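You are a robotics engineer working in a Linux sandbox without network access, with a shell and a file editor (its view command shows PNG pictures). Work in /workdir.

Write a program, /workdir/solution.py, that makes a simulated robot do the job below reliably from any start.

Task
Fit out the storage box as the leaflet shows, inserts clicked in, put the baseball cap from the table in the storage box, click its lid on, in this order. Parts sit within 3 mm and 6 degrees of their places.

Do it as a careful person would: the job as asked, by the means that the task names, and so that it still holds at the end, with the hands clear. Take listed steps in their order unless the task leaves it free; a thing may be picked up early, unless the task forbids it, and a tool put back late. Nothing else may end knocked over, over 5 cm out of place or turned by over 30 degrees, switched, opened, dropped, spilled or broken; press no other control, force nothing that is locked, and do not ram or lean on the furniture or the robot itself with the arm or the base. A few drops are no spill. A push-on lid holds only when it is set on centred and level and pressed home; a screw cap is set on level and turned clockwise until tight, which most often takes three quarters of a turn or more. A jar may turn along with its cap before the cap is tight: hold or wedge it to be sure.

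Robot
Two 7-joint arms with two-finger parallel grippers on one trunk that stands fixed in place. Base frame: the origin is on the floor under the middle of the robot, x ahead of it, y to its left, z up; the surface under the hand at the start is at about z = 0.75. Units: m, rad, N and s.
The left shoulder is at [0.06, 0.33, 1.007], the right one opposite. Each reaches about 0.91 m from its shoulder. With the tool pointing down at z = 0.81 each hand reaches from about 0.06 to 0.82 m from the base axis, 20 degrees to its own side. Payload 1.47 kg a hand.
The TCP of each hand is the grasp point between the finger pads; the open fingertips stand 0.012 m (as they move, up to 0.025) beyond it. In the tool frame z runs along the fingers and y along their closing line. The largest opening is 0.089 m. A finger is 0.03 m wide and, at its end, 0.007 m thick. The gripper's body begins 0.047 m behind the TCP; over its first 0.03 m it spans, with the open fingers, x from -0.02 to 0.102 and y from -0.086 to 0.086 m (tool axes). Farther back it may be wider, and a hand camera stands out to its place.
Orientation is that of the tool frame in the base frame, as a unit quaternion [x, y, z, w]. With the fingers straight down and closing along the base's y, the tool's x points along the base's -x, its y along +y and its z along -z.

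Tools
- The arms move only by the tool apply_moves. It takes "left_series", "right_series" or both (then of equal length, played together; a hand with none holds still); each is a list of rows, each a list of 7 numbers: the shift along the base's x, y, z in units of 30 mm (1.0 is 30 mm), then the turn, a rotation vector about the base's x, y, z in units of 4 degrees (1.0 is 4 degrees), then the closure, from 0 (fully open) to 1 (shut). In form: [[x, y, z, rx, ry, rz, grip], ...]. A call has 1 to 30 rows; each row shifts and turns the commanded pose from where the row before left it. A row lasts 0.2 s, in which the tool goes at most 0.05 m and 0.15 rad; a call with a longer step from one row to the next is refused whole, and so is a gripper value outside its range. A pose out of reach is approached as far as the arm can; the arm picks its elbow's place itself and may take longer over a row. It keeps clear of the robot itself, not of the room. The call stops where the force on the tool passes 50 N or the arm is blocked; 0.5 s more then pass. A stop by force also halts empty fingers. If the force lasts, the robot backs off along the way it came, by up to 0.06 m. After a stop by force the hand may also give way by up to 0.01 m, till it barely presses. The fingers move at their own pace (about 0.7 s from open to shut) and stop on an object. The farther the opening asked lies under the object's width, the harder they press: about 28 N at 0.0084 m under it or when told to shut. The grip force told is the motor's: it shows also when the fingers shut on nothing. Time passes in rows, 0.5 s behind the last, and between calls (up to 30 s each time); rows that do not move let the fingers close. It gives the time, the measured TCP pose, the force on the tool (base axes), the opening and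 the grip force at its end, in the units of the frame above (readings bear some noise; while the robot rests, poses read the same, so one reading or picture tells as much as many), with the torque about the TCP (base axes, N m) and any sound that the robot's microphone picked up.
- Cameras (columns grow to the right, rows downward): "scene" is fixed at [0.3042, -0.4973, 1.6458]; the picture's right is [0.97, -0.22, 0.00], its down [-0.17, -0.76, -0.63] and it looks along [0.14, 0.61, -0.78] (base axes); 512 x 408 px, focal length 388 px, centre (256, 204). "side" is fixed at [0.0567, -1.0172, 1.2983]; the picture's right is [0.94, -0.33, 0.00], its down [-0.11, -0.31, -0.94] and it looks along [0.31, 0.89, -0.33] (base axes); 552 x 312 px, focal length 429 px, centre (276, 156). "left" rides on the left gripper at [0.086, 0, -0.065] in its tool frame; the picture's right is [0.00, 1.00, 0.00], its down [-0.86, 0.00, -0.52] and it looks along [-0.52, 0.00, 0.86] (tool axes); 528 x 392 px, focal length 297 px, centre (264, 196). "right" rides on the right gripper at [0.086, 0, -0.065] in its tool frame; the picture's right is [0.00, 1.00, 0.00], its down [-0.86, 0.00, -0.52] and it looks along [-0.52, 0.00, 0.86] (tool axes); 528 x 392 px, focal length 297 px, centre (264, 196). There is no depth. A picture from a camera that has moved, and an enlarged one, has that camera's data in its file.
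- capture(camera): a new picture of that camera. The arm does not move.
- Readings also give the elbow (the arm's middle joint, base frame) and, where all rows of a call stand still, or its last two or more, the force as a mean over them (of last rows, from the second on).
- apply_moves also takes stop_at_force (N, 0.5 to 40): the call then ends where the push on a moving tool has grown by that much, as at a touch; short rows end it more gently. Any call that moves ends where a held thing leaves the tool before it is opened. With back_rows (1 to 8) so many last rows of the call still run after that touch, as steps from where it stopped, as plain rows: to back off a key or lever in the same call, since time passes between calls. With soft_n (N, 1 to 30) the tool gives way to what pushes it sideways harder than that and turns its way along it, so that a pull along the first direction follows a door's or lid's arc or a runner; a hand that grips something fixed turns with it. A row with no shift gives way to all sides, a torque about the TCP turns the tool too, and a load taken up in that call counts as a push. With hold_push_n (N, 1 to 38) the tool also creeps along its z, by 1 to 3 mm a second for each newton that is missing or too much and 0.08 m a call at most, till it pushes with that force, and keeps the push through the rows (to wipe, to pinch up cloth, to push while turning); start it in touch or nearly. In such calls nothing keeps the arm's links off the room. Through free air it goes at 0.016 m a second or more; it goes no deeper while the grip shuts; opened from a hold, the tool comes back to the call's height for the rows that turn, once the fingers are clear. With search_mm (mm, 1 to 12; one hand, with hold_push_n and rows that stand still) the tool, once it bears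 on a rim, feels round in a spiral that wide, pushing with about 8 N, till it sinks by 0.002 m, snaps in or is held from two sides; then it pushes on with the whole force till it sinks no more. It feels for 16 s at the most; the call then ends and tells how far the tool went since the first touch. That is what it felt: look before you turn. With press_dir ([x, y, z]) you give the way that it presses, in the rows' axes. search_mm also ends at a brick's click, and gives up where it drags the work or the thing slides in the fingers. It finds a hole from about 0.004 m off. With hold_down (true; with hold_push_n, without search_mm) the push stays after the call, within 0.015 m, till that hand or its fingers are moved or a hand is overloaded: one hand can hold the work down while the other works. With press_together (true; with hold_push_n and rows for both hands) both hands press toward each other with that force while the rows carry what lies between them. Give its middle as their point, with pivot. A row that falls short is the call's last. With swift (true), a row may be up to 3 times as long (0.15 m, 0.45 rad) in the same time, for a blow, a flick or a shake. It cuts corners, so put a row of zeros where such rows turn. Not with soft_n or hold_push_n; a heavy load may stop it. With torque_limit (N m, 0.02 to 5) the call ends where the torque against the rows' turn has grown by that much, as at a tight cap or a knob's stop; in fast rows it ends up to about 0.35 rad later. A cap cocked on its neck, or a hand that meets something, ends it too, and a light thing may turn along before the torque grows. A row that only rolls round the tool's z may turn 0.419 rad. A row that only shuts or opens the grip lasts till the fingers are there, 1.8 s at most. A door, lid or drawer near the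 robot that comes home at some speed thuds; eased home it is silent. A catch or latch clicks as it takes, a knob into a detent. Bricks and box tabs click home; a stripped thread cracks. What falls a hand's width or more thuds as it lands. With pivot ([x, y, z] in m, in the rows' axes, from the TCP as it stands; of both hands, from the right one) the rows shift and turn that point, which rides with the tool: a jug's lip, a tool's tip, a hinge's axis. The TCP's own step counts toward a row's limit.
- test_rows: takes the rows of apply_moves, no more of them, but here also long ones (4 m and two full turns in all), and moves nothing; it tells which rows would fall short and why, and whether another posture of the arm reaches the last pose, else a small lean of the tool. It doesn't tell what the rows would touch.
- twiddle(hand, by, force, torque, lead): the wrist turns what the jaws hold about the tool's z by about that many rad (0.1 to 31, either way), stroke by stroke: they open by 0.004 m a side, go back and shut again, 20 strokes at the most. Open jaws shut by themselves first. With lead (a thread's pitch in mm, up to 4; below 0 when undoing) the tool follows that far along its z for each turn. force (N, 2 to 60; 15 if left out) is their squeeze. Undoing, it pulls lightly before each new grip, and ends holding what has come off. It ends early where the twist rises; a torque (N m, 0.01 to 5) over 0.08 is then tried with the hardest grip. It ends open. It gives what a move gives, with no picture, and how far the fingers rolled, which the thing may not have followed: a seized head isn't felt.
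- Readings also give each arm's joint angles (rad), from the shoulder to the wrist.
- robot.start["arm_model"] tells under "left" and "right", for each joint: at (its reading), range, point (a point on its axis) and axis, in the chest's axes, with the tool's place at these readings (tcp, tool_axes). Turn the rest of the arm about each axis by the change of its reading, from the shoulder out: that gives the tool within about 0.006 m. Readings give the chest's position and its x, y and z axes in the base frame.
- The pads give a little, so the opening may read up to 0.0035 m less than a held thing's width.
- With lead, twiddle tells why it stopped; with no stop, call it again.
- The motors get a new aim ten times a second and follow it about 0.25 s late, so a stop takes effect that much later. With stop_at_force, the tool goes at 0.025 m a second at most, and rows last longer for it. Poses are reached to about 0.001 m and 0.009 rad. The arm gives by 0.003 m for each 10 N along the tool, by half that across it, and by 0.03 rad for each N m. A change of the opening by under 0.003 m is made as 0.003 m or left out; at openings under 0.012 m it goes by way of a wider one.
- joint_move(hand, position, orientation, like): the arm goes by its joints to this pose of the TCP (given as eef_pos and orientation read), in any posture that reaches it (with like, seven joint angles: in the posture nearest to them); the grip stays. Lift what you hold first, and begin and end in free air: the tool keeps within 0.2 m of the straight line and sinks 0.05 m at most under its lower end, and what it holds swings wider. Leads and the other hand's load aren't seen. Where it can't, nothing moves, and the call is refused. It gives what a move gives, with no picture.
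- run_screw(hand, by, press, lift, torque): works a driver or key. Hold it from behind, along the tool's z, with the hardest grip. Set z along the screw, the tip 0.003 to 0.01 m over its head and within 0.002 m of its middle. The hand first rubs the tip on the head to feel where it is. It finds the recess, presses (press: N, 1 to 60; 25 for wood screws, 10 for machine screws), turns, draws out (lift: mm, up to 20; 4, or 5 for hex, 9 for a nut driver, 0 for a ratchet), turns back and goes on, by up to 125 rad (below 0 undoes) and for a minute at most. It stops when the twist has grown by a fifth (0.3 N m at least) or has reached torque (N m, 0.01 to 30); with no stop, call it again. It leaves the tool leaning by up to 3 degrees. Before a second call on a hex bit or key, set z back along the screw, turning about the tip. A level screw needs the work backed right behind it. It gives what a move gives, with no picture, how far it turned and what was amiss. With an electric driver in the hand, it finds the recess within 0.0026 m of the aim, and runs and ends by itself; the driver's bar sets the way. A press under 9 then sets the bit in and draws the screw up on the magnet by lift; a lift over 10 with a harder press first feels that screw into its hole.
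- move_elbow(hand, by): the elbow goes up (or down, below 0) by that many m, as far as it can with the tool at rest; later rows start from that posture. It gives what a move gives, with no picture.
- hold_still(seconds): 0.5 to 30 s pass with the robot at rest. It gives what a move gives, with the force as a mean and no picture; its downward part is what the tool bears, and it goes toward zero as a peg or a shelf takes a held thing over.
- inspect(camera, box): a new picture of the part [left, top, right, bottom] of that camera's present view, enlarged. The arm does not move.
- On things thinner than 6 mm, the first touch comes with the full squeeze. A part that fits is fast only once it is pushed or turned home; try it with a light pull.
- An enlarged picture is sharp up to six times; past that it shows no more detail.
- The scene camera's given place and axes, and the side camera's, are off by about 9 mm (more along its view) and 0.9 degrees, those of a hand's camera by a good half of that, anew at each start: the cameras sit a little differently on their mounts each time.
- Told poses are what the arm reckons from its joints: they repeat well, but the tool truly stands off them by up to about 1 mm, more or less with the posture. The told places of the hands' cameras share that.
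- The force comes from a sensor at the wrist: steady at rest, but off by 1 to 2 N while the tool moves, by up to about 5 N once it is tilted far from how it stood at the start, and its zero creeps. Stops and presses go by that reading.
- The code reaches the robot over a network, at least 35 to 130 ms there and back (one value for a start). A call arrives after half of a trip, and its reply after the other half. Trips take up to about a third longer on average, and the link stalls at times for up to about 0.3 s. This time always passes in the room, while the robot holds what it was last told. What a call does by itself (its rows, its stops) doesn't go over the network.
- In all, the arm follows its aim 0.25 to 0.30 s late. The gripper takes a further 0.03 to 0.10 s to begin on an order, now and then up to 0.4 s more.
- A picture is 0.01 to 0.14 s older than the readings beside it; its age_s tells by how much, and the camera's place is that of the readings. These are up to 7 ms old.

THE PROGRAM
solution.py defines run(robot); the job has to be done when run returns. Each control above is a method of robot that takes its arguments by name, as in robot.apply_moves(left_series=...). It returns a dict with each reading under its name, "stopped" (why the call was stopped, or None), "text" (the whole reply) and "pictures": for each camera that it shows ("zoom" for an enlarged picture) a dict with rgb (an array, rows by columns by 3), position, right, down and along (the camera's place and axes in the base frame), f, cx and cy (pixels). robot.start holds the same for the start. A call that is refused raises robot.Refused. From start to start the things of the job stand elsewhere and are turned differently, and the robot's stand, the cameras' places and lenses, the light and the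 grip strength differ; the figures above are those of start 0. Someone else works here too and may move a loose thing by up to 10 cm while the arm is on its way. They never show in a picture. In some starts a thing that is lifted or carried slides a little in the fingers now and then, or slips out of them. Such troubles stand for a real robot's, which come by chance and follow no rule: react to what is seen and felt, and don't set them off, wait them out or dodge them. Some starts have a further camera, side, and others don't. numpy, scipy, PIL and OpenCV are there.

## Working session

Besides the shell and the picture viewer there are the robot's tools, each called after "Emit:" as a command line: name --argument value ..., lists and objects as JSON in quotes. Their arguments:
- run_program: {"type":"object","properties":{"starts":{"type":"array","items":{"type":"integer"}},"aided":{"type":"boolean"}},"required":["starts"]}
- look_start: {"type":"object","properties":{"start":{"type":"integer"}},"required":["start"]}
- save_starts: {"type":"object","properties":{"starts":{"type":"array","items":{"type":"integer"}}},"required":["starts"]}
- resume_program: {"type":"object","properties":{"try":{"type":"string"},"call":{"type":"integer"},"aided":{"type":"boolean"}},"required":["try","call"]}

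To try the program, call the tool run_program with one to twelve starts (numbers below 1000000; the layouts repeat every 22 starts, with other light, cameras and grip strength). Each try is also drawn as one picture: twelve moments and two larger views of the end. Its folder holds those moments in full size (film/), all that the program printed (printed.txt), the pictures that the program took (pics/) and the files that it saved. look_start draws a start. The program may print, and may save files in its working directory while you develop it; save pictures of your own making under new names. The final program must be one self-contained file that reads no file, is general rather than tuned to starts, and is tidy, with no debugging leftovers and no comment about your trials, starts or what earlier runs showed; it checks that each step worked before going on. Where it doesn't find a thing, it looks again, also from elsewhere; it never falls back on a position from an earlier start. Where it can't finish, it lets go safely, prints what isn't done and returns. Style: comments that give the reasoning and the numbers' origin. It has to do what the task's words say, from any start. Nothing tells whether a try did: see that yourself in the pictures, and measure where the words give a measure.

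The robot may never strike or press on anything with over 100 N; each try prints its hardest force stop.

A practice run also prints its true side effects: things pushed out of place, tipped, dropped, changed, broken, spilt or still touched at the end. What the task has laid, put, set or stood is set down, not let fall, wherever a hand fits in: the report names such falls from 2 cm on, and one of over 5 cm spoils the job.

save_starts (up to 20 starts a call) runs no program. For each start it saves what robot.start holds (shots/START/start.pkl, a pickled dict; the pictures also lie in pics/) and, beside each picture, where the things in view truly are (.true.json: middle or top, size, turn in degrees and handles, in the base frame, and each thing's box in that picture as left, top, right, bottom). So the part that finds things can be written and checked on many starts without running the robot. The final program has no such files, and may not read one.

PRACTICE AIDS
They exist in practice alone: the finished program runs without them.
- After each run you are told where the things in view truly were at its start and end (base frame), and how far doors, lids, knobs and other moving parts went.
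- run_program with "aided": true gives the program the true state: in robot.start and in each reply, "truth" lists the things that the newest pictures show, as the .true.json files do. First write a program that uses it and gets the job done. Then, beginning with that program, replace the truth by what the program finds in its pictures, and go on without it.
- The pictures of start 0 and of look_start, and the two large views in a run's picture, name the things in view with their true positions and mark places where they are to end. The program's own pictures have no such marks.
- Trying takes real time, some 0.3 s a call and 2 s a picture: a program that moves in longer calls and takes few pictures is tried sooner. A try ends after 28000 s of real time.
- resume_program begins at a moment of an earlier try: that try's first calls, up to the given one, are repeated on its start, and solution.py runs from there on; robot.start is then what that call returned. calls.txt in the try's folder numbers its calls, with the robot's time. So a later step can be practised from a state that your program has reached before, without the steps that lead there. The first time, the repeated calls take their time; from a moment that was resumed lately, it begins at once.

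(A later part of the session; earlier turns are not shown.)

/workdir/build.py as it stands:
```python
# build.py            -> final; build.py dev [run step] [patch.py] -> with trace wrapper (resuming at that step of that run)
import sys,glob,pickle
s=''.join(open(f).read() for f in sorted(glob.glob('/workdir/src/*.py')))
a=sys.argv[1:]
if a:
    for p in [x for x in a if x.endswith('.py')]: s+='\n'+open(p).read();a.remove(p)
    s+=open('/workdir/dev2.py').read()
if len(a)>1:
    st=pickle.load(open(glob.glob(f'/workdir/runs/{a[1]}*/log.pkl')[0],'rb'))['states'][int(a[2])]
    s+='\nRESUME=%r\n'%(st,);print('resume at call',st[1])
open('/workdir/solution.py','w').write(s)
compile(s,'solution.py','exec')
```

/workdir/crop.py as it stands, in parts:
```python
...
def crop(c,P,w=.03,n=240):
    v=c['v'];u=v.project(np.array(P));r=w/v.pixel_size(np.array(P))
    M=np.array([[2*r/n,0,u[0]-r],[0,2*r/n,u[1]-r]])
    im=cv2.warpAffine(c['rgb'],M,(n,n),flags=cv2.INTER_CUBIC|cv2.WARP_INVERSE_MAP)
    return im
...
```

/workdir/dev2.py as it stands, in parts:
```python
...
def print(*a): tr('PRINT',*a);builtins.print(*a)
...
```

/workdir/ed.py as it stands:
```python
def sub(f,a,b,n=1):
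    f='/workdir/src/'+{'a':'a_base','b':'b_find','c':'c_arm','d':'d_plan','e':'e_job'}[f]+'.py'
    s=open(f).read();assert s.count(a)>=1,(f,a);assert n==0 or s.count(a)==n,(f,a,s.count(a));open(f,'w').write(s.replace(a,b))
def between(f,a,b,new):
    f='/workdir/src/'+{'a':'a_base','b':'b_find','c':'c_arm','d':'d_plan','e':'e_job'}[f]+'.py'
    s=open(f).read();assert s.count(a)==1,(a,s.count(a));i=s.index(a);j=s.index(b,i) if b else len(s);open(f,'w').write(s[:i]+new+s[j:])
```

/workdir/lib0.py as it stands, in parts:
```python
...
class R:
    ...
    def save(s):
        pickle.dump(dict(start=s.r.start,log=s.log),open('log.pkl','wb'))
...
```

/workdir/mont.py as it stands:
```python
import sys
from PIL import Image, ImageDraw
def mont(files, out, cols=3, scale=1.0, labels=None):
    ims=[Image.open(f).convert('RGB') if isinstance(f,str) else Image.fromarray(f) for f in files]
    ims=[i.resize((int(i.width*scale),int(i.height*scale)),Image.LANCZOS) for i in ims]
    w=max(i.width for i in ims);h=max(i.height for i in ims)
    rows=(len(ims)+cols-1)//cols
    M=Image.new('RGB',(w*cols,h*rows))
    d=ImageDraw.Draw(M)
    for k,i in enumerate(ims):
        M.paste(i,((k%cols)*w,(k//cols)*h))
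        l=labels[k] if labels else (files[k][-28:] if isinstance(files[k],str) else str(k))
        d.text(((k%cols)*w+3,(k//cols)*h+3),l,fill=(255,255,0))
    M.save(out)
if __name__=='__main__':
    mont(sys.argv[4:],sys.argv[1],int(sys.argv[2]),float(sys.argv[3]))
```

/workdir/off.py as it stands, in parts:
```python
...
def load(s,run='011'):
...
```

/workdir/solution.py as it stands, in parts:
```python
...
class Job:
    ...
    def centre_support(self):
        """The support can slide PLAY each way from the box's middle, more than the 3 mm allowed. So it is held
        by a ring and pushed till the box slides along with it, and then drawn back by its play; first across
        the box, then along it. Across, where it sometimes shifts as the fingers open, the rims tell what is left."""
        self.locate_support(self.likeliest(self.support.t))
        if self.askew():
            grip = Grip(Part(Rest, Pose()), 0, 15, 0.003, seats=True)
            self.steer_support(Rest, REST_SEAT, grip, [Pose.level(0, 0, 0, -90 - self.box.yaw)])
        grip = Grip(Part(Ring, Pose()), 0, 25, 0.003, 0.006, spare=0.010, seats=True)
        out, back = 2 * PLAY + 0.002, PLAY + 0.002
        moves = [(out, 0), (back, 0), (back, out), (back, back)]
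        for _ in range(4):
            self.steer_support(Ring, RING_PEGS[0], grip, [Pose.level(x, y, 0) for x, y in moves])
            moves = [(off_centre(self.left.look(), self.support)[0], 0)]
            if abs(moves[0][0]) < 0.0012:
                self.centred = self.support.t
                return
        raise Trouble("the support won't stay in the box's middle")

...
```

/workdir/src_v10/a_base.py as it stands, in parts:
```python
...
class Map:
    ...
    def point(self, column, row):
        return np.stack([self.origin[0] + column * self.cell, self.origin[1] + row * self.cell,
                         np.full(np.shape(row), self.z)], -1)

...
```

View /workdir/runs/048_start112/film.png

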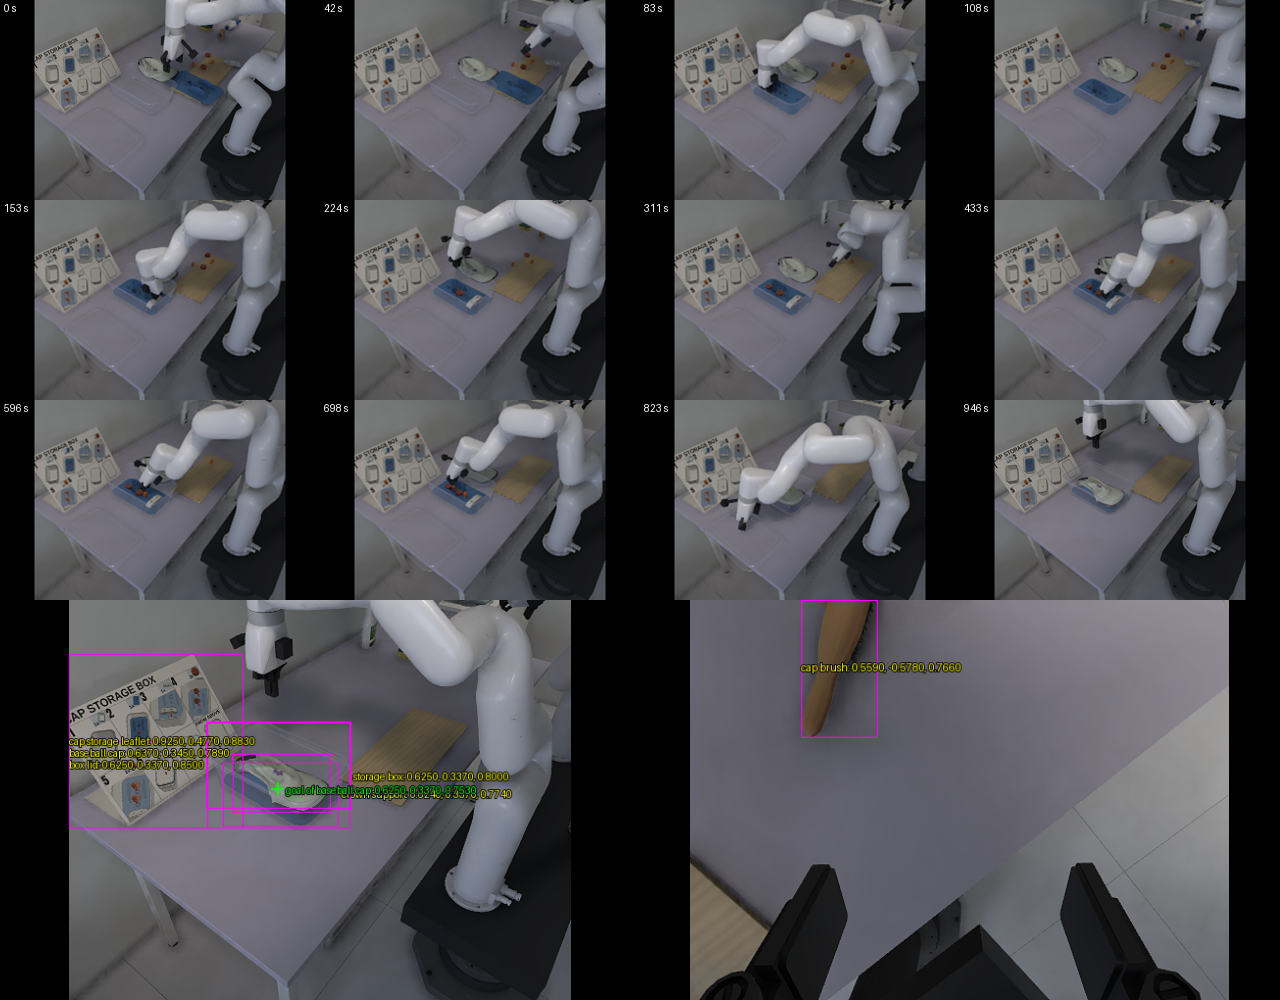

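```bash
cd /workdir && cat > t84.py <<'E'
import glob,json,sys,numpy as np
from PIL import Image
out=[]
for r in sorted(glob.glob('runs/045_*')+glob.glob('runs/048_*')):
    J=[(f,json.load(open(f))) for f in sorted(glob.glob(r+'/pics/*_left.json'))]
    if not J: continue
    z=[j['position'][2] for f,j in J];n=0
    while n<len(z) and abs(z[-1-n]-1.2)<.008: n+=1
    C=[l.split() for l in open(r+'/calls.txt') if l[0].isdigit()];cap=[float(c[1]) for c in C if c[3]=='capture']
    print(r[5:],'lid looks',n,'last look->end %.0f s'%(float(C[-1][1])-cap[-1]),end='; ')
    if r[-3:] in('112','113'):
        k=[i for i,v in enumerate(z) if abs(v-1.18)<.008];out.append(J[k[-2]][0][:-4]+'png')
print(out)
ims=[Image.open(f).crop((130,60,400,392)).resize((540,664),Image.LANCZOS).point(lambda v:min(255,v*1.5)) for f in out]
m=Image.new('RGB',(1080,664));[m.paste(i,(540*k,0)) for k,i in enumerate(ims)];m.save('/tmp/a.png')
E
python3 t84.py
```

```text
045_start100 lid looks 2 last look->end 24 s; 045_start101 lid looks 2 last look->end 27 s; 045_start102 lid looks 2 last look->end 26 s; 045_start103 lid looks 2 last look->end 25 s; 045_start104 lid looks 3 last look->end 25 s; 045_start105 lid looks 2 last look->end 23 s; 045_start106 lid looks 0 last look->end 8 s; 045_start107 lid looks 3 last look->end 22 s; 045_start108 lid looks 2 last look->end 23 s; 045_start109 lid looks 2 last look->end 24 s; 045_start111 lid looks 2 last look->end 23 s; 048_start112 lid looks 2 last look->end 24 s; 048_start113 lid looks 2 last look->end 26 s; 048_start114 lid looks 2 last look->end 25 s; 048_start115 lid looks 2 last look->end 26 s; 048_start116 lid looks 3 last look->end 22 s; 048_start117 lid looks 2 last look->end 23 s; 048_start118 lid looks 2 last look->end 29 s; 048_start119 lid looks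 3 last look->end 22 s; 048_start120 lid looks 3 last look->end 28 s; 048_start121 lid looks 2 last look->end 28 s; 048_start122 lid looks 2 last look->end 26 s; 048_start123 lid looks 2 last look->end 24 s; ['runs/048_start112/pics/558_left.png', 'runs/048_start113/pics/574_left.png']
```

View /tmp/a.png

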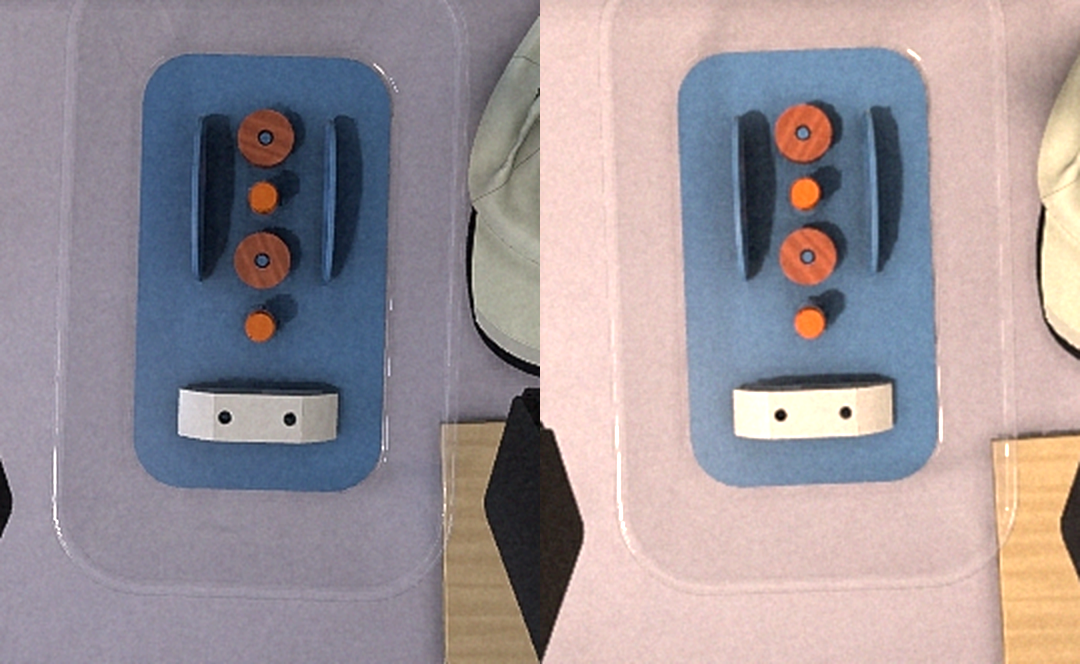

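```bash
cd /workdir && sed -n 1,140p src/a_base.py; grep -n -i "trial\|start [0-9]\|earlier run\|TODO\|debug\|tried\|showed" solution.py | cut -c1-140
```

```text
"""Fit out the cap storage box, put the baseball cap in and click the lid on.

The leaflet's order: the blue crown support goes into the box, the brim rest onto its two near pegs,
a cedar ring onto each of its middle pegs and a drying capsule into each of its sockets. Then come the
cap and the lid.

Everything is measured with the hand cameras, by fitting the things' known outlines to the pictures' edges.
The fixed cameras are too far off for the 2 mm that a peg allows, and the clear box hardly shows in them.
The left arm does all work in the box; the right one passes on what the left can't reach. A part that lies
on its side or upside down is first set down turned. Each step is checked by sight, touch or click, and a
step that fails begins again with a fresh look.

Units are metres, degrees and newtons, in the base frame, unless a comment says otherwise.
"""
from contextlib import suppress
from functools import lru_cache, partial
from itertools import islice, product, takewhile

import cv2
import numpy as np
from scipy.ndimage import gaussian_filter1d, map_coordinates
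from scipy.spatial.transform import Rotation

MM = 0.001
UP = np.array([0.0, 0.0, 1.0])
TABLE = 0.75                  # height of the table top, from the task


class Trouble(Exception):
    """A step did not work out; the message says what was seen or felt."""


class Slip(Trouble):
    """What a hand held has left it."""


# ---------------------------------------------------------------- geometry

def unit(v):
    v = np.asarray(v, float)
    return v / np.linalg.norm(v, axis=-1, keepdims=True)


def heading(degrees):
    """Level unit vector, counted from the base's x towards its y."""
    return np.array([np.cos(np.radians(degrees)), np.sin(np.radians(degrees)), 0.0])


def bearing(v):
    return np.degrees(np.arctan2(v[1], v[0]))


def apart(a, b):
    """Distance between two points as seen from above."""
    return np.hypot(a[0] - b[0], a[1] - b[1])


def gap_between(a, b):
    """How far apart two convex outlines lie, seen from above; below nil where they overlap."""
    ways = np.array([heading(direction) for direction in range(0, 360, 10)]).T
    return ((b @ ways).min(axis=0) - (a @ ways).max(axis=0)).max()


def wrap(degrees, period=360):
    return (degrees + period / 2) % period - period / 2


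def turn(axis, degrees):
    return Rotation.from_rotvec(np.radians(degrees) * unit(axis)).as_matrix()


def angle_between(a, b):
    return np.degrees(np.arccos(np.clip(unit(a) @ unit(b), -1, 1)))


def axes_from(z, x):
    """Rotation whose z is given and whose x lies as near to the given x as it can."""
    z = unit(z)
    x = unit(x - z * (z @ x))
    return np.c_[x, np.cross(z, x), z]


class Pose:
    """A rigid frame; calling it takes points from that frame into the outer one."""

    def __init__(self, R=None, t=(0, 0, 0)):
        self.R = np.eye(3) if R is None else np.asarray(R, float)
        self.t = np.array(t, float)

    @staticmethod
    def level(x, y, z, yaw=0.0):
        return Pose(turn(UP, yaw), (x, y, z))

    def __call__(self, points):
        return np.asarray(points, float) @ self.R.T + self.t

    def __mul__(self, other):
        return Pose(self.R @ other.R, self(other.t))

    def inverse(self):
        return Pose(self.R.T, -self.t @ self.R)

    def shifted(self, by):
        return Pose(self.R, self.t + by)

    def at_height(self, z):
        return Pose(self.R, (*self.t[:2], z))

    def nudged(self, step):
        """Shifted by step[:3] and turned by the rotation vector step[3:], both in its own axes."""
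        return self * Pose(Rotation.from_rotvec(step[3:]).as_matrix(), step[:3])

    @property
    def yaw(self):
        return bearing(self.R[:, 0])

    @property
    def tilt(self):
        return angle_between(self.R[:, 2], UP)


def circle(radius, z, centre=(0, 0), count=32):
    """Points of a level circle and their outward normals."""
    normals = np.array([heading(a) for a in np.arange(count) * 360 / count])
    return normals * radius + [*centre, z], normals


def rounded_rectangle(half_x, half_y, radius, z, step=0.006):
    """Points of a level rounded rectangle and their outward normals, in order round it."""
    points, normals = [], []
    corners = np.array([[1, 1, 0], [-1, 1, 0], [-1, -1, 0], [1, -1, 0]]) * [half_x - radius, half_y - radius, 0]
    for k, corner in enumerate(corners):
        count = max(2, int(radius * np.pi / 2 / step))
        for a in 90 * (k + (np.arange(count) + 0.5) / count):
            points.append(corner + radius * heading(a))
            normals.append(heading(a))
        side = corners[(k + 1) % 4] - corner
        count = int(np.linalg.norm(side) / step)
        for share in (np.arange(count) + 0.5) / count:
            points.append(corner + share * side + radius * heading(90 * (k + 1)))
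619:    # To save time, the turns that point away from the robot are tried before the others.
1557:        above, tried = tool.shifted(spare * UP), any(apart(tool.t, pose.t) < 0.015 for pose in arm.missed)
1558:        if not tried and ground.room(above(hand_points(0.06))) and arm.reaches(above):
```

```bash
cd /workdir && python3 - <<'E'
import glob,json
for r in ('048_start123','048_start116'):
    o=[]
    for f in sorted(glob.glob(f'runs/{r}/pics/*.json')):
        j=json.load(open(f));p=j['position']
        if 150<int(f.split('/')[-1][:3])<470 and p[1]<0.12: o.append('%s(%.2f %.2f %.2f)'%(f.split('/')[-1][:5],*p))
    print(r,' '.join(o))
E
```

```text
048_start123 177_l(0.42 -0.25 1.00) 183_l(0.45 -0.29 0.93) 235_r(0.55 -0.28 0.99) 240_r(0.55 -0.38 0.86) 260_r(0.56 -0.30 0.99) 264_r(0.57 -0.34 0.99) 269_r(0.61 -0.28 0.86) 289_r(0.48 0.00 1.00) 297_l(0.51 -0.04 0.94) 341_l(0.45 -0.20 1.00) 347_l(0.43 -0.09 0.86) 370_l(0.48 -0.00 1.00) 375_l(0.51 -0.03 0.94) 459_l(0.69 -0.01 1.11) 462_l(0.73 -0.00 0.95)
048_start116 156_l(0.45 -0.23 1.00) 161_l(0.47 -0.27 0.93) 208_r(0.43 -0.36 0.97) 215_l(0.31 -0.41 0.93) 264_r(0.50 -0.30 0.99) 269_r(0.55 -0.28 0.86) 287_r(0.51 -0.30 0.99) 291_r(0.45 -0.23 0.99) 296_r(0.35 -0.11 0.86) 319_r(0.44 0.03 1.00) 327_l(0.47 0.05 0.94) 374_r(0.49 -0.38 0.97) 379_r(0.39 -0.50 0.86) 399_r(0.44 0.03 1.00) 406_l(0.47 0.05 0.94)
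```

```bash
cd /workdir && python3 mont.py /tmp/a.png 4 0.6 runs/048_start123/pics/{235,240,260,264}_right.png runs/048_start116/pics/{264,269,287,291}_right.png
```

```text
(no output)
```

View /tmp/a.png

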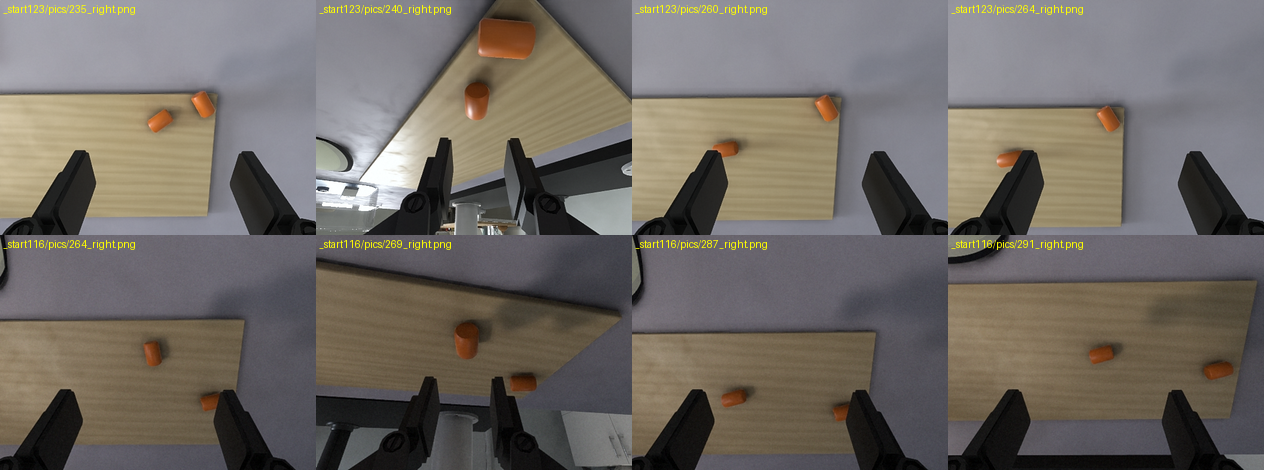

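```bash
cd /workdir && python3 - <<'E'
from ed import *
sub('e','''        moves = [(out, 0), (back, 0), (back, out), (back, back)]
''','''        # It is left 0.5 mm ahead, since it creeps back by up to 2 mm when the lid's shove makes the box slide.
        moves = [(out, 0), (back, 0), (back, out), (back, back + 0.0005)]
''')
E
python3 build.py && python3 lint.py; awk 'length>120' solution.py | wc -l; diff -r src src_v10; rm -rf src_v11; cp -r src src_v11
```

```text
unused {'run', 'x'}
unused attrs set()
unknown attrs {'start', 'Refused', 'test_rows', 'apply_moves', 'joint_move', 'capture'}
0
diff -r src/e_job.py src_v10/e_job.py
468,469c468
<         # It is left 0.5 mm ahead, since it creeps back by up to 2 mm when the lid's shove makes the box slide.
<         moves = [(out, 0), (back, 0), (back, out), (back, back + 0.0005)]
---
>         moves = [(out, 0), (back, 0), (back, out), (back, back)]
```

Emit:
run_program --starts '[124,125,126,127,128,129,130,131,132,133,134,135]'

```text
start 124: the program ran to its end; ended at 1039 s after 660 calls; force stops 0; side effects: none; picture: runs/049_start124/film.png
truly, at the start (base frame, m): storage box middle [0.593, 0.257, 0.8], turned -88.0 degrees; crown support middle [0.444, -0.026, 0.779], turned -92.0 degrees; brim rest middle [0.32, -0.249, 0.768], turned -119.0 degrees; cedar ring middle [0.405, -0.262, 0.766], turned 84.0 degrees; drying capsule middle [0.495, -0.241, 0.773], turned -89.0 degrees; cedar ring middle [0.48, -0.166, 0.766], turned -65.0 degrees; drying capsule middle [0.29, -0.404, 0.76], turned 38.0 degrees; baseball cap middle [0.716, -0.001, 0.768], its own corners [[0.577, 0.077, 0.76], [0.582, -0.069, 0.765], [0.795, -0.079, 0.767], [0.789, 0.053, 0.754]], 73% lying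 open; storage box top [0.593, 0.257, 0.753], turned -88.0 degrees; box lid middle [0.532, 0.569, 0.758], turned -90.0 degrees; cap storage board middle [0.42, -0.118, 0.754], turned -89.0 degrees
truly, at the end (base frame, m): storage box middle [0.607, 0.255, 0.8], turned -89.0 degrees; crown support middle [0.605, 0.255, 0.774], turned -89.0 degrees; brim rest middle [0.506, 0.252, 0.765], turned 91.0 degrees; cedar ring middle [0.697, 0.257, 0.763], turned 145.0 degrees; drying capsule middle [0.569, 0.254, 0.77], turned -28.0 degrees; cedar ring middle [0.613, 0.255, 0.763], turned 75.0 degrees; drying capsule middle [0.655, 0.256, 0.77], turned 162.0 degrees; baseball cap middle [0.616, 0.263, 0.789], its own corners [[0.466, 0.294, 0.77], [0.521, 0.161, 0.756], [0.722, 0.229, 0.795], [0.659, 0.288, 0.756]], 60% lying open; storage box top [0.607, 0.255, 0.753], turned -89.0 degrees; box lid middle [0.607, 0.255, 0.85], turned -90.0 degrees; cap brush middle [0.559, -0.678, 0.766], turned -62.0 degrees; cap storage leaflet middle [0.913, 0.308, 0.883], turned -90.0 degrees; lint roller roll middle [0.572, -0.857, 0.776], turned to 0.0 degrees (shut 0.0, open 360.0)
truly, parts that move: lint roller roll turns from 0 (shut) to 360 (open) degrees: 0 at the start, 0 to 0 on the way, 0 at the end
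fitting a brim rest: the fingers missed the brim rest
fitting a cedar ring: what the left hand held has slipped out
fitting a drying capsule: the drying capsule doesn't click in this way up
The box is fitted out, the cap is in it and the lid is clicked on.

start 125: the program ran to its end; ended at 762 s after 480 calls; force stops 0; side effects: none; picture: runs/049_start125/film.png
truly, at the start (base frame, m): storage box middle [0.613, 0.308, 0.8], turned -88.0 degrees; crown support middle [0.366, 0.017, 0.779], turned 1.0 degrees; brim rest middle [0.346, -0.323, 0.768], turned 145.0 degrees; cedar ring middle [0.472, -0.308, 0.766], turned -108.0 degrees; drying capsule middle [0.384, -0.219, 0.768], turned -176.0 degrees; cedar ring middle [0.323, -0.183, 0.766], turned 173.0 degrees; drying capsule middle [0.537, -0.171, 0.76], turned -18.0 degrees; baseball cap middle [0.709, 0.046, 0.764], its own corners [[0.572, 0.127, 0.753], [0.574, -0.02, 0.752], [0.788, -0.03, 0.77], [0.784, 0.101, 0.755]], 73% lying open; storage box top [0.613, 0.308, 0.753], turned -88.0 degrees; box lid middle [0.55, 0.62, 0.758], turned -90.0 degrees; cap storage board middle [0.415, -0.085, 0.754], turned -90.0 degrees
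truly, at the end (base frame, m): storage box middle [0.629, 0.302, 0.8], turned -88.0 degrees; crown support middle [0.628, 0.302, 0.774], turned -88.0 degrees; brim rest middle [0.53, 0.299, 0.765], turned 92.0 degrees; cedar ring middle [0.72, 0.306, 0.763], turned -46.0 degrees; drying capsule middle [0.678, 0.304, 0.77], turned -85.0 degrees; cedar ring middle [0.636, 0.302, 0.763], turned -124.0 degrees; drying capsule middle [0.593, 0.301, 0.77], turned -90.0 degrees; baseball cap middle [0.64, 0.311, 0.789], its own corners [[0.49, 0.339, 0.77], [0.546, 0.207, 0.756], [0.747, 0.277, 0.795], [0.683, 0.336, 0.756]], 60% lying open; storage box top [0.629, 0.302, 0.753], turned -88.0 degrees; box lid middle [0.629, 0.302, 0.85], turned -88.0 degrees; cap brush middle [0.559, -0.628, 0.766], turned -62.0 degrees; cap storage leaflet middle [0.919, 0.325, 0.883], turned -92.0 degrees; lint roller roll middle [0.572, -0.807, 0.776], turned to 0.0 degrees (shut 0.0, open 360.0); lint roller middle [0.565, -0.858, 0.776], turned 82.0 degrees
truly, parts that move: lint roller roll turns from 0 (shut) to 360 (open) degrees: 0 at the start, 0 to 0 on the way, 0 at the end
The box is fitted out, the cap is in it and the lid is clicked on.

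start 126: the program ran to its end; ended at 959 s after 597 calls; force stops 0; side effects: none; picture: runs/049_start126/film.png
truly, at the start (base frame, m): storage box middle [0.619, 0.403, 0.8], turned -85.0 degrees; crown support middle [0.547, 0.078, 0.78], turned -97.0 degrees; brim rest middle [0.432, -0.236, 0.766], turned -32.0 degrees; cedar ring middle [0.371, -0.118, 0.766], turned 53.0 degrees; drying capsule middle [0.421, -0.16, 0.768], turned 89.0 degrees; cedar ring middle [0.462, -0.11, 0.766], turned -90.0 degrees; drying capsule middle [0.548, -0.105, 0.768], turned 78.0 degrees; baseball cap middle [0.766, 0.145, 0.774], its own corners [[0.627, 0.222, 0.769], [0.632, 0.078, 0.788], [0.842, 0.069, 0.756], [0.839, 0.2, 0.752]], 71% lying open; storage box top [0.619, 0.403, 0.753], turned -85.0 degrees; box lid middle [0.538, 0.71, 0.758], turned -87.0 degrees; cap storage board middle [0.461, 0.015, 0.754], turned -90.0 degrees
truly, at the end (base frame, m): storage box middle [0.631, 0.397, 0.8], turned -85.0 degrees; crown support middle [0.632, 0.397, 0.774], turned -85.0 degrees; brim rest middle [0.534, 0.39, 0.765], turned -86.0 degrees; cedar ring middle [0.724, 0.405, 0.763], turned 115.0 degrees; drying capsule middle [0.682, 0.401, 0.77], turned -151.0 degrees; cedar ring middle [0.64, 0.398, 0.763], turned 5.0 degrees; drying capsule middle [0.596, 0.394, 0.77], turned -111.0 degrees; baseball cap middle [0.645, 0.409, 0.791], its own corners [[0.491, 0.426, 0.771], [0.558, 0.299, 0.756], [0.756, 0.376, 0.79], [0.683, 0.462, 0.801]], 65% lying open; storage box top [0.631, 0.397, 0.753], turned -85.0 degrees; box lid middle [0.631, 0.397, 0.85], turned -86.0 degrees; cap brush middle [0.609, -0.528, 0.766], turned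 -62.0 degrees; lint roller roll middle [0.622, -0.707, 0.776], turned to 0.0 degrees (shut 0.0, open 360.0); lint roller middle [0.615, -0.758, 0.776], turned 82.0 degrees; cap storage leaflet middle [0.952, 0.54, 0.883], turned -89.0 degrees
truly, parts that move: lint roller roll turns from 0 (shut) to 360 (open) degrees: 0 at the start, 0 to 0 on the way, 0 at the end
fitting a drying capsule: the drying capsule doesn't click in this way up
The box is fitted out, the cap is in it and the lid is clicked on.

start 127: the program ran to its end; ended at 1074 s after 707 calls; force stops 0; side effects: none; picture: runs/049_start127/film.png
truly, at the start (base frame, m): storage box middle [0.604, 0.359, 0.8], turned -88.0 degrees; crown support middle [0.457, 0.112, 0.779], turned 88.0 degrees; brim rest middle [0.322, -0.21, 0.768], turned -45.0 degrees; cedar ring middle [0.469, -0.139, 0.766], turned 180.0 degrees; drying capsule middle [0.541, -0.116, 0.76], turned 22.0 degrees; cedar ring middle [0.41, -0.146, 0.766], turned -157.0 degrees; drying capsule middle [0.505, -0.238, 0.768], turned -139.0 degrees; baseball cap middle [0.711, 0.096, 0.768], its own corners [[0.573, 0.176, 0.767], [0.576, 0.029, 0.765], [0.79, 0.02, 0.764], [0.785, 0.151, 0.754]], 72% lying open; storage box top [0.604, 0.359, 0.753], turned -88.0 degrees; box lid middle [0.541, 0.671, 0.758], turned -90.0 degrees; cap storage board middle [0.419, -0.021, 0.754], turned -90.0 degrees
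truly, at the end (base frame, m): storage box middle [0.62, 0.355, 0.8], turned -89.0 degrees; crown support middle [0.621, 0.356, 0.774], turned -89.0 degrees; brim rest middle [0.523, 0.353, 0.765], turned -89.0 degrees; cedar ring middle [0.713, 0.358, 0.763], turned -159.0 degrees; cedar ring middle [0.629, 0.356, 0.763], turned -96.0 degrees; baseball cap middle [0.635, 0.363, 0.79], its own corners [[0.486, 0.393, 0.77], [0.542, 0.262, 0.755], [0.744, 0.331, 0.791], [0.681, 0.389, 0.756]], 59% lying open; storage box top [0.62, 0.355, 0.753], turned -89.0 degrees; box lid middle [0.62, 0.355, 0.85], turned -88.0 degrees; cap brush middle [0.559, -0.578, 0.766], turned -62.0 degrees; lint roller roll middle [0.572, -0.757, 0.776], turned to 0.0 degrees (shut 0.0, open 360.0); cap storage leaflet middle [0.917, 0.444, 0.883], turned -89.0 degrees; lint roller middle [0.565, -0.808, 0.776], turned 82.0 degrees
truly, parts that move: lint roller roll turns from 0 (shut) to 360 (open) degrees: 0 at the start, 0 to 0 on the way, 0 at the end
fitting a cedar ring: the cedar ring is no longer where it was
fitting a drying capsule: the drying capsule doesn't click in this way up
fitting a drying capsule: the drying capsule doesn't click in this way up
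The box is fitted out, the cap is in it and the lid is clicked on.

start 128: the program ran to its end; ended at 1335 s after 932 calls; force stops 0; side effects: none; picture: runs/049_start128/film.png
truly, at the start (base frame, m): storage box middle [0.625, 0.391, 0.8], turned -89.0 degrees; crown support middle [0.528, 0.126, 0.778], turned 75.0 degrees; brim rest middle [0.371, -0.211, 0.768], turned -143.0 degrees; cedar ring middle [0.309, 0.109, 0.764], turned 97.0 degrees; drying capsule middle [0.477, -0.065, 0.768], turned -112.0 degrees; cedar ring middle [0.523, -0.222, 0.764], turned -162.0 degrees; drying capsule middle [0.329, -0.038, 0.768], turned 86.0 degrees; baseball cap middle [0.713, 0.145, 0.769], its own corners [[0.576, 0.224, 0.754], [0.576, 0.078, 0.768], [0.791, 0.069, 0.76], [0.788, 0.199, 0.752]], 73% lying open; storage box top [0.625, 0.391, 0.753], turned -89.0 degrees; box lid middle [0.568, 0.705, 0.758], turned -91.0 degrees; cap storage board middle [0.415, 0.015, 0.754], turned -90.0 degrees
truly, at the end (base frame, m): storage box middle [0.634, 0.387, 0.8], turned -89.0 degrees; crown support middle [0.635, 0.387, 0.774], turned -89.0 degrees; brim rest middle [0.536, 0.385, 0.765], turned -90.0 degrees; cedar ring middle [0.643, 0.387, 0.763], turned 79.0 degrees; drying capsule middle [0.685, 0.387, 0.77], turned 150.0 degrees; cedar ring middle [0.727, 0.388, 0.763], turned -180.0 degrees; drying capsule middle [0.599, 0.386, 0.77], turned -124.0 degrees; baseball cap middle [0.674, 0.402, 0.815], its own corners [[0.559, 0.375, 0.771], [0.7, 0.363, 0.765], [0.779, 0.367, 0.788], [0.672, 0.441, 0.796]], 33% lying open; storage box top [0.634, 0.387, 0.753], turned -89.0 degrees; box lid middle [0.568, 0.705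, 0.758], turned -91.0 degrees; cap brush middle [0.559, -0.528, 0.766], turned -62.0 degrees; lint roller roll middle [0.572, -0.707, 0.776], turned to 0.0 degrees (shut 0.0, open 360.0); lint roller middle [0.565, -0.758, 0.776], turned 82.0 degrees
truly, parts that move: lint roller roll turns from 0 (shut) to 360 (open) degrees: 0 at the start, 0 to 0 on the way, 0 at the end
fitting a drying capsule: the drying capsule doesn't click in this way up
fitting a drying capsule: the drying capsule doesn't click in this way up
putting in the cap: the cap is not all inside the box
putting in the cap: the cap is nowhere to be seen
putting in the cap: the cap is nowhere to be seen
putting in the cap: the cap is nowhere to be seen
putting in the cap: the cap is nowhere to be seen
Not done: putting in the cap; clicking the lid on

start 129: the program ran to its end; ended at 1061 s after 675 calls; force stops 0; side effects: none; picture: runs/049_start129/film.png
truly, at the start (base frame, m): storage box middle [0.663, 0.258, 0.8], turned -88.0 degrees; crown support middle [0.497, -0.036, 0.779], turned -2.0 degrees; brim rest middle [0.389, -0.367, 0.768], turned 24.0 degrees; cedar ring middle [0.395, -0.26, 0.766], turned -90.0 degrees; drying capsule middle [0.344, -0.151, 0.76], turned 163.0 degrees; cedar ring middle [0.448, -0.261, 0.766], turned -3.0 degrees; drying capsule middle [0.65, -0.351, 0.76], turned -25.0 degrees; baseball cap middle [0.759, -0.004, 0.764], its own corners [[0.622, 0.077, 0.753], [0.624, -0.07, 0.752], [0.838, -0.08, 0.77], [0.834, 0.051, 0.755]], 73% lying open; storage box top [0.663, 0.258, 0.753], turned -88.0 degrees; box lid middle [0.6, 0.57, 0.758], turned -90.0 degrees; cap storage board middle [0.465, -0.135, 0.754],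 turned -90.0 degrees
truly, at the end (base frame, m): storage box middle [0.68, 0.255, 0.8], turned -89.0 degrees; crown support middle [0.681, 0.255, 0.774], turned -89.0 degrees; brim rest middle [0.582, 0.253, 0.765], turned -89.0 degrees; cedar ring middle [0.773, 0.257, 0.763], turned -33.0 degrees; drying capsule middle [0.645, 0.254, 0.77], turned -17.0 degrees; cedar ring middle [0.689, 0.255, 0.763], turned 64.0 degrees; drying capsule middle [0.731, 0.256, 0.77], turned 42.0 degrees; baseball cap middle [0.694, 0.264, 0.789], its own corners [[0.543, 0.293, 0.77], [0.6, 0.162, 0.755], [0.8, 0.23, 0.795], [0.737, 0.288, 0.756]], 60% lying open; storage box top [0.68, 0.255, 0.753], turned -89.0 degrees; box lid middle [0.68, 0.255, 0.85], turned -89.0 degrees; cap brush middle [0.609, -0.678, 0.766], turned -62.0 degrees; cap storage leaflet middle [0.983, 0.416, 0.883], turned -89.0 degrees
fitting a brim rest: what the right hand held has slipped out
fitting a brim rest: what the left hand held has slipped out
fitting a cedar ring: the fingers missed the cedar ring
fitting a drying capsule: the drying capsule doesn't click in this way up
The box is fitted out, the cap is in it and the lid is clicked on.

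start 130: the program ran to its end; ended at 693 s after 444 calls; force stops 0; side effects: none; picture: runs/049_start130/film.png
truly, at the start (base frame, m): storage box middle [0.55, 0.397, 0.8], turned -89.0 degrees; crown support middle [0.44, 0.047, 0.779], turned 92.0 degrees; brim rest middle [0.352, -0.222, 0.768], turned -22.0 degrees; cedar ring middle [0.424, 0.212, 0.766], turned 89.0 degrees; drying capsule middle [0.448, -0.105, 0.773], turned -84.0 degrees; cedar ring middle [0.38, -0.126, 0.766], turned 58.0 degrees; drying capsule middle [0.203, -0.095, 0.76], turned -180.0 degrees; baseball cap middle [0.661, 0.148, 0.767], its own corners [[0.526, 0.231, 0.753], [0.524, 0.084, 0.762], [0.739, 0.071, 0.766], [0.737, 0.201, 0.753]], 72% lying open; storage box top [0.55, 0.397, 0.753], turned -89.0 degrees; box lid middle [0.491, 0.71, 0.758], turned -91.0 degrees; cap storage board middle [0.364, 0.013, 0.754], turned -84.0 degrees
truly, at the end (base frame, m): storage box middle [0.573, 0.393, 0.8], turned -90.0 degrees; crown support middle [0.574, 0.394, 0.774], turned -89.0 degrees; brim rest middle [0.476, 0.392, 0.765], turned -89.0 degrees; cedar ring middle [0.582, 0.394, 0.763], turned 61.0 degrees; drying capsule middle [0.624, 0.394, 0.77], turned -41.0 degrees; cedar ring middle [0.666, 0.395, 0.763], turned 104.0 degrees; drying capsule middle [0.538, 0.393, 0.77], turned -146.0 degrees; baseball cap middle [0.584, 0.401, 0.79], its own corners [[0.435, 0.433, 0.769], [0.49, 0.301, 0.755], [0.691, 0.37, 0.792], [0.631, 0.425, 0.756]], 59% lying open; storage box top [0.573, 0.393, 0.753], turned -90.0 degrees; box lid middle [0.573, 0.393, 0.85], turned -89.0 degrees; cap brush middle [0.509, -0.528, 0.766], turned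 -62.0 degrees; lint roller roll middle [0.522, -0.707, 0.776], turned to 0.0 degrees (shut 0.0, open 360.0); lint roller middle [0.515, -0.758, 0.776], turned 82.0 degrees; cap storage leaflet middle [0.857, 0.436, 0.883], turned -93.0 degrees; sponge middle [0.69, -0.585, 0.766]
truly, parts that move: lint roller roll turns from 0 (shut) to 360 (open) degrees: 0 at the start, 0 to 0 on the way, 0 at the end
The box is fitted out, the cap is in it and the lid is clicked on.

start 131: the program ran to its end; ended at 908 s after 570 calls; force stops 0; side effects: none; picture: runs/049_start131/film.png
truly, at the start (base frame, m): storage box middle [0.663, 0.408, 0.8], turned -88.0 degrees; crown support middle [0.557, 0.102, 0.779], turned 45.0 degrees; brim rest middle [0.359, -0.224, 0.765], turned -86.0 degrees; cedar ring middle [0.365, -0.122, 0.764], turned 54.0 degrees; drying capsule middle [0.544, -0.115, 0.773], turned -92.0 degrees; cedar ring middle [0.492, -0.134, 0.766], turned -140.0 degrees; drying capsule middle [0.552, -0.182, 0.768], turned 169.0 degrees; baseball cap middle [0.761, 0.147, 0.767], its own corners [[0.624, 0.227, 0.753], [0.625, 0.08, 0.762], [0.839, 0.072, 0.769], [0.836, 0.202, 0.754]], 73% lying open; storage box top [0.663, 0.408, 0.753], turned -88.0 degrees; box lid middle [0.6, 0.72, 0.758], turned -90.0 degrees; cap storage board middle [0.476, 0.013, 0.754], turned -92.0 degrees
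truly, at the end (base frame, m): storage box middle [0.677, 0.397, 0.8], turned -88.0 degrees; crown support middle [0.677, 0.398, 0.774], turned -89.0 degrees; brim rest middle [0.579, 0.396, 0.765], turned -90.0 degrees; cedar ring middle [0.685, 0.398, 0.763], turned 65.0 degrees; drying capsule middle [0.641, 0.398, 0.77], turned -46.0 degrees; cedar ring middle [0.769, 0.4, 0.763], turned -141.0 degrees; drying capsule middle [0.727, 0.399, 0.77], turned 160.0 degrees; baseball cap middle [0.698, 0.411, 0.798], its own corners [[0.552, 0.423, 0.775], [0.625, 0.304, 0.754], [0.803, 0.411, 0.781], [0.714, 0.45, 0.798]], 55% lying open; storage box top [0.677, 0.397, 0.753], turned -88.0 degrees; box lid middle [0.677, 0.397, 0.85], turned -89.0 degrees; cap brush middle [0.609, -0.528, 0.766], turned -62.0 degrees; cap storage leaflet middle [0.971, 0.403, 0.883], turned -90.0 degrees
truly, parts that move: lint roller roll turns from 0 (shut) to 360 (open) degrees: 0 at the start, 0 to 0 on the way, 0 at the end
fitting a brim rest: the brim rest is no longer where it was
putting in the cap: the cap has pushed the support or the box out of place
The box is fitted out, the cap is in it and the lid is clicked on.

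start 132: the program ran to its end; ended at 938 s after 615 calls; force stops 0; side effects: none; picture: runs/049_start132/film.png
truly, at the start (base frame, m): storage box middle [0.652, 0.4, 0.8], turned -90.0 degrees; crown support middle [0.503, 0.096, 0.779], turned -41.0 degrees; brim rest middle [0.39, -0.218, 0.768], turned 0.0 degrees; cedar ring middle [0.386, -0.114, 0.766], turned -89.0 degrees; drying capsule middle [0.552, -0.114, 0.768], turned 98.0 degrees; cedar ring middle [0.467, -0.126, 0.766], turned -17.0 degrees; drying capsule middle [0.509, -0.277, 0.76], turned 45.0 degrees; baseball cap middle [0.766, 0.153, 0.766], its own corners [[0.63, 0.236, 0.754], [0.63, 0.09, 0.758], [0.843, 0.073, 0.77], [0.841, 0.204, 0.754]], 72% lying open; storage box top [0.652, 0.4, 0.753], turned -90.0 degrees; box lid middle [0.598, 0.713, 0.758], turned -92.0 degrees; cap storage board middle [0.455, 0.012, 0.754], turned -89.0 degrees
truly, at the end (base frame, m): storage box middle [0.669, 0.397, 0.8], turned -90.0 degrees; crown support middle [0.669, 0.397, 0.774], turned -89.0 degrees; brim rest middle [0.572, 0.396, 0.765], turned -89.0 degrees; cedar ring middle [0.761, 0.398, 0.763], turned -42.0 degrees; drying capsule middle [0.633, 0.397, 0.77], turned -88.0 degrees; cedar ring middle [0.677, 0.397, 0.763], turned 73.0 degrees; baseball cap middle [0.682, 0.405, 0.788], its own corners [[0.533, 0.438, 0.77], [0.586, 0.305, 0.755], [0.788, 0.37, 0.795], [0.725, 0.432, 0.756]], 59% lying open; storage box top [0.669, 0.397, 0.753], turned -90.0 degrees; box lid middle [0.669, 0.397, 0.85], turned -89.0 degrees; cap brush middle [0.609, -0.528, 0.766], turned -62.0 degrees; cap storage leaflet middle [0.968, 0.47, 0.883], turned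 -88.0 degrees; lint roller roll middle [0.622, -0.707, 0.776], turned to 0.0 degrees (shut 0.0, open 360.0); lint roller middle [0.615, -0.758, 0.776], turned 82.0 degrees
truly, parts that move: lint roller roll turns from 0 (shut) to 360 (open) degrees: 0 at the start, 0 to 0 on the way, 0 at the end
fitting a cedar ring: the cedar ring is no longer where it was
fitting a drying capsule: the drying capsule doesn't click in this way up
The box is fitted out, the cap is in it and the lid is clicked on.

start 133: the program ran to its end; ended at 1148 s after 752 calls; force stops 0; side effects: none; picture: runs/049_start133/film.png
truly, at the start (base frame, m): storage box middle [0.663, 0.208, 0.8], turned -88.0 degrees; crown support middle [0.536, -0.069, 0.779], turned 111.0 degrees; brim rest middle [0.441, -0.383, 0.768], turned -176.0 degrees; cedar ring middle [0.405, -0.318, 0.766], turned -72.0 degrees; drying capsule middle [0.543, -0.332, 0.768], turned 6.0 degrees; cedar ring middle [0.461, -0.297, 0.766], turned -91.0 degrees; drying capsule middle [0.579, -0.361, 0.76], turned 8.0 degrees; baseball cap middle [0.761, -0.054, 0.771], its own corners [[0.623, 0.027, 0.768], [0.624, -0.119, 0.764], [0.839, -0.131, 0.764], [0.835, 0.0, 0.753]], 72% lying open; storage box top [0.663, 0.208, 0.753], turned -88.0 degrees; box lid middle [0.6, 0.52, 0.758], turned -90.0 degrees; cap storage board middle [0.464, -0.172, 0.754], turned -91.0 degrees
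truly, at the end (base frame, m): storage box middle [0.675, 0.2, 0.8], turned -89.0 degrees; crown support middle [0.675, 0.2, 0.774], turned -89.0 degrees; brim rest middle [0.577, 0.199, 0.765], turned 92.0 degrees; cedar ring middle [0.767, 0.202, 0.763], turned -10.0 degrees; drying capsule middle [0.639, 0.2, 0.77], turned 174.0 degrees; cedar ring middle [0.683, 0.201, 0.763], turned -73.0 degrees; drying capsule middle [0.725, 0.201, 0.77], turned 99.0 degrees; baseball cap middle [0.685, 0.199, 0.792], its own corners [[0.539, 0.242, 0.769], [0.59, 0.107, 0.759], [0.761, 0.161, 0.756], [0.736, 0.232, 0.756]], 55% lying open; storage box top [0.675, 0.2, 0.753], turned -89.0 degrees; box lid middle [0.675, 0.2, 0.85], turned -89.0 degrees; cap storage leaflet middle [0.979, 0.278, 0.883], turned -92.0 degrees
fitting a drying capsule: the drying capsule doesn't click in this way up
fitting a drying capsule: the drying capsule doesn't click in this way up
The box is fitted out, the cap is in it and the lid is clicked on.

start 134: the program ran to its end; ended at 887 s after 589 calls; force stops 0; side effects: none; picture: runs/049_start134/film.png
truly, at the start (base frame, m): storage box middle [0.609, 0.341, 0.8], turned -92.0 degrees; crown support middle [0.412, 0.105, 0.779], turned 85.0 degrees; brim rest middle [0.334, -0.244, 0.768], turned -165.0 degrees; cedar ring middle [0.508, -0.238, 0.766], turned -157.0 degrees; drying capsule middle [0.536, -0.087, 0.76], turned 22.0 degrees; cedar ring middle [0.462, -0.092, 0.766], turned 160.0 degrees; drying capsule middle [0.448, -0.176, 0.768], turned 6.0 degrees; baseball cap middle [0.711, 0.098, 0.766], its own corners [[0.572, 0.177, 0.758], [0.576, 0.031, 0.756], [0.789, 0.021, 0.77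], [0.785, 0.153, 0.756]], 73% lying open; storage box top [0.609, 0.341, 0.753], turned -92.0 degrees; box lid middle [0.565, 0.657, 0.758], turned -94.0 degrees; cap storage board middle [0.415, -0.035, 0.754], turned -90.0 degrees
truly, at the end (base frame, m): storage box middle [0.627, 0.338, 0.8], turned -92.0 degrees; crown support middle [0.628, 0.337, 0.774], turned -91.0 degrees; brim rest middle [0.529, 0.34, 0.765], turned 89.0 degrees; cedar ring middle [0.719, 0.335, 0.763], turned -111.0 degrees; drying capsule middle [0.592, 0.338, 0.77], turned -37.0 degrees; cedar ring middle [0.636, 0.337, 0.763], turned -156.0 degrees; drying capsule middle [0.678, 0.336, 0.77], turned -177.0 degrees; baseball cap middle [0.64, 0.345, 0.788], its own corners [[0.493, 0.384, 0.77], [0.538, 0.249, 0.755], [0.744, 0.305, 0.795], [0.685, 0.368, 0.756]], 60% lying open; storage box top [0.627, 0.338, 0.753], turned -92.0 degrees; box lid middle [0.627, 0.338, 0.85], turned -91.0 degrees; cap brush middle [0.559, -0.578, 0.766], turned -62.0 degrees; lint roller roll middle [0.572, -0.757, 0.776], turned to 0.0 degrees (shut 0.0, open 360.0); cap storage leaflet middle [0.925, 0.477, 0.883], turned -88.0 degrees; lint roller middle [0.565, -0.808, 0.776], turned 82.0 degrees
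truly, parts that move: lint roller roll turns from 0 (shut) to 360 (open) degrees: 0 at the start, 0 to 0 on the way, 0 at the end
fitting a drying capsule: the drying capsule doesn't click in this way up
The box is fitted out, the cap is in it and the lid is clicked on.

start 135: the program ran to its end; ended at 969 s after 623 calls; force stops 0; side effects: none; picture: runs/049_start135/film.png
truly, at the start (base frame, m): storage box middle [0.613, 0.358, 0.8], turned -88.0 degrees; crown support middle [0.477, 0.045, 0.779], turned 113.0 degrees; brim rest middle [0.404, -0.266, 0.768], turned 156.0 degrees; cedar ring middle [0.368, -0.158, 0.766], turned -15.0 degrees; drying capsule middle [0.55, -0.223, 0.76], turned 3.0 degrees; cedar ring middle [0.448, -0.181, 0.766], turned 91.0 degrees; drying capsule middle [0.48, -0.117, 0.768], turned 67.0 degrees; baseball cap middle [0.711, 0.097, 0.769], its own corners [[0.573, 0.177, 0.76], [0.575, 0.031, 0.767], [0.79, 0.021, 0.766], [0.786, 0.151, 0.754]], 73% lying open; storage box top [0.613, 0.358, 0.753], turned -88.0 degrees; box lid middle [0.55, 0.67, 0.758], turned -90.0 degrees; cap storage board middle [0.415, -0.022, 0.754], turned -87.0 degrees
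truly, at the end (base frame, m): storage box middle [0.631, 0.352, 0.8], turned -89.0 degrees; crown support middle [0.63, 0.352, 0.774], turned -88.0 degrees; brim rest middle [0.532, 0.35, 0.765], turned 92.0 degrees; cedar ring middle [0.638, 0.352, 0.763], turned 45.0 degrees; drying capsule middle [0.68, 0.354, 0.77], turned 66.0 degrees; cedar ring middle [0.722, 0.355, 0.763], turned 152.0 degrees; drying capsule middle [0.594, 0.351, 0.77], turned -157.0 degrees; baseball cap middle [0.641, 0.361, 0.788], its own corners [[0.492, 0.391, 0.77], [0.546, 0.259, 0.755], [0.748, 0.327, 0.795], [0.685, 0.386, 0.756]], 60% lying open; storage box top [0.631, 0.352, 0.753], turned -89.0 degrees; box lid middle [0.631, 0.352, 0.85], turned -89.0 degrees; cap brush middle [0.559, -0.578, 0.766], turned -62.0 degrees; cap storage leaflet middle [0.922, 0.403, 0.883], turned -89.0 degrees; lint roller roll middle [0.572, -0.757, 0.776], turned to 0.0 degrees (shut 0.0, open 360.0); lint roller middle [0.565, -0.808, 0.776], turned 82.0 degrees
truly, parts that move: lint roller roll turns from 0 (shut) to 360 (open) degrees: 0 at the start, 0 to 0 on the way, 0 at the end
fitting a drying capsule: the drying capsule doesn't click in this way up
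The box is fitted out, the cap is in it and the lid is clicked on.
```

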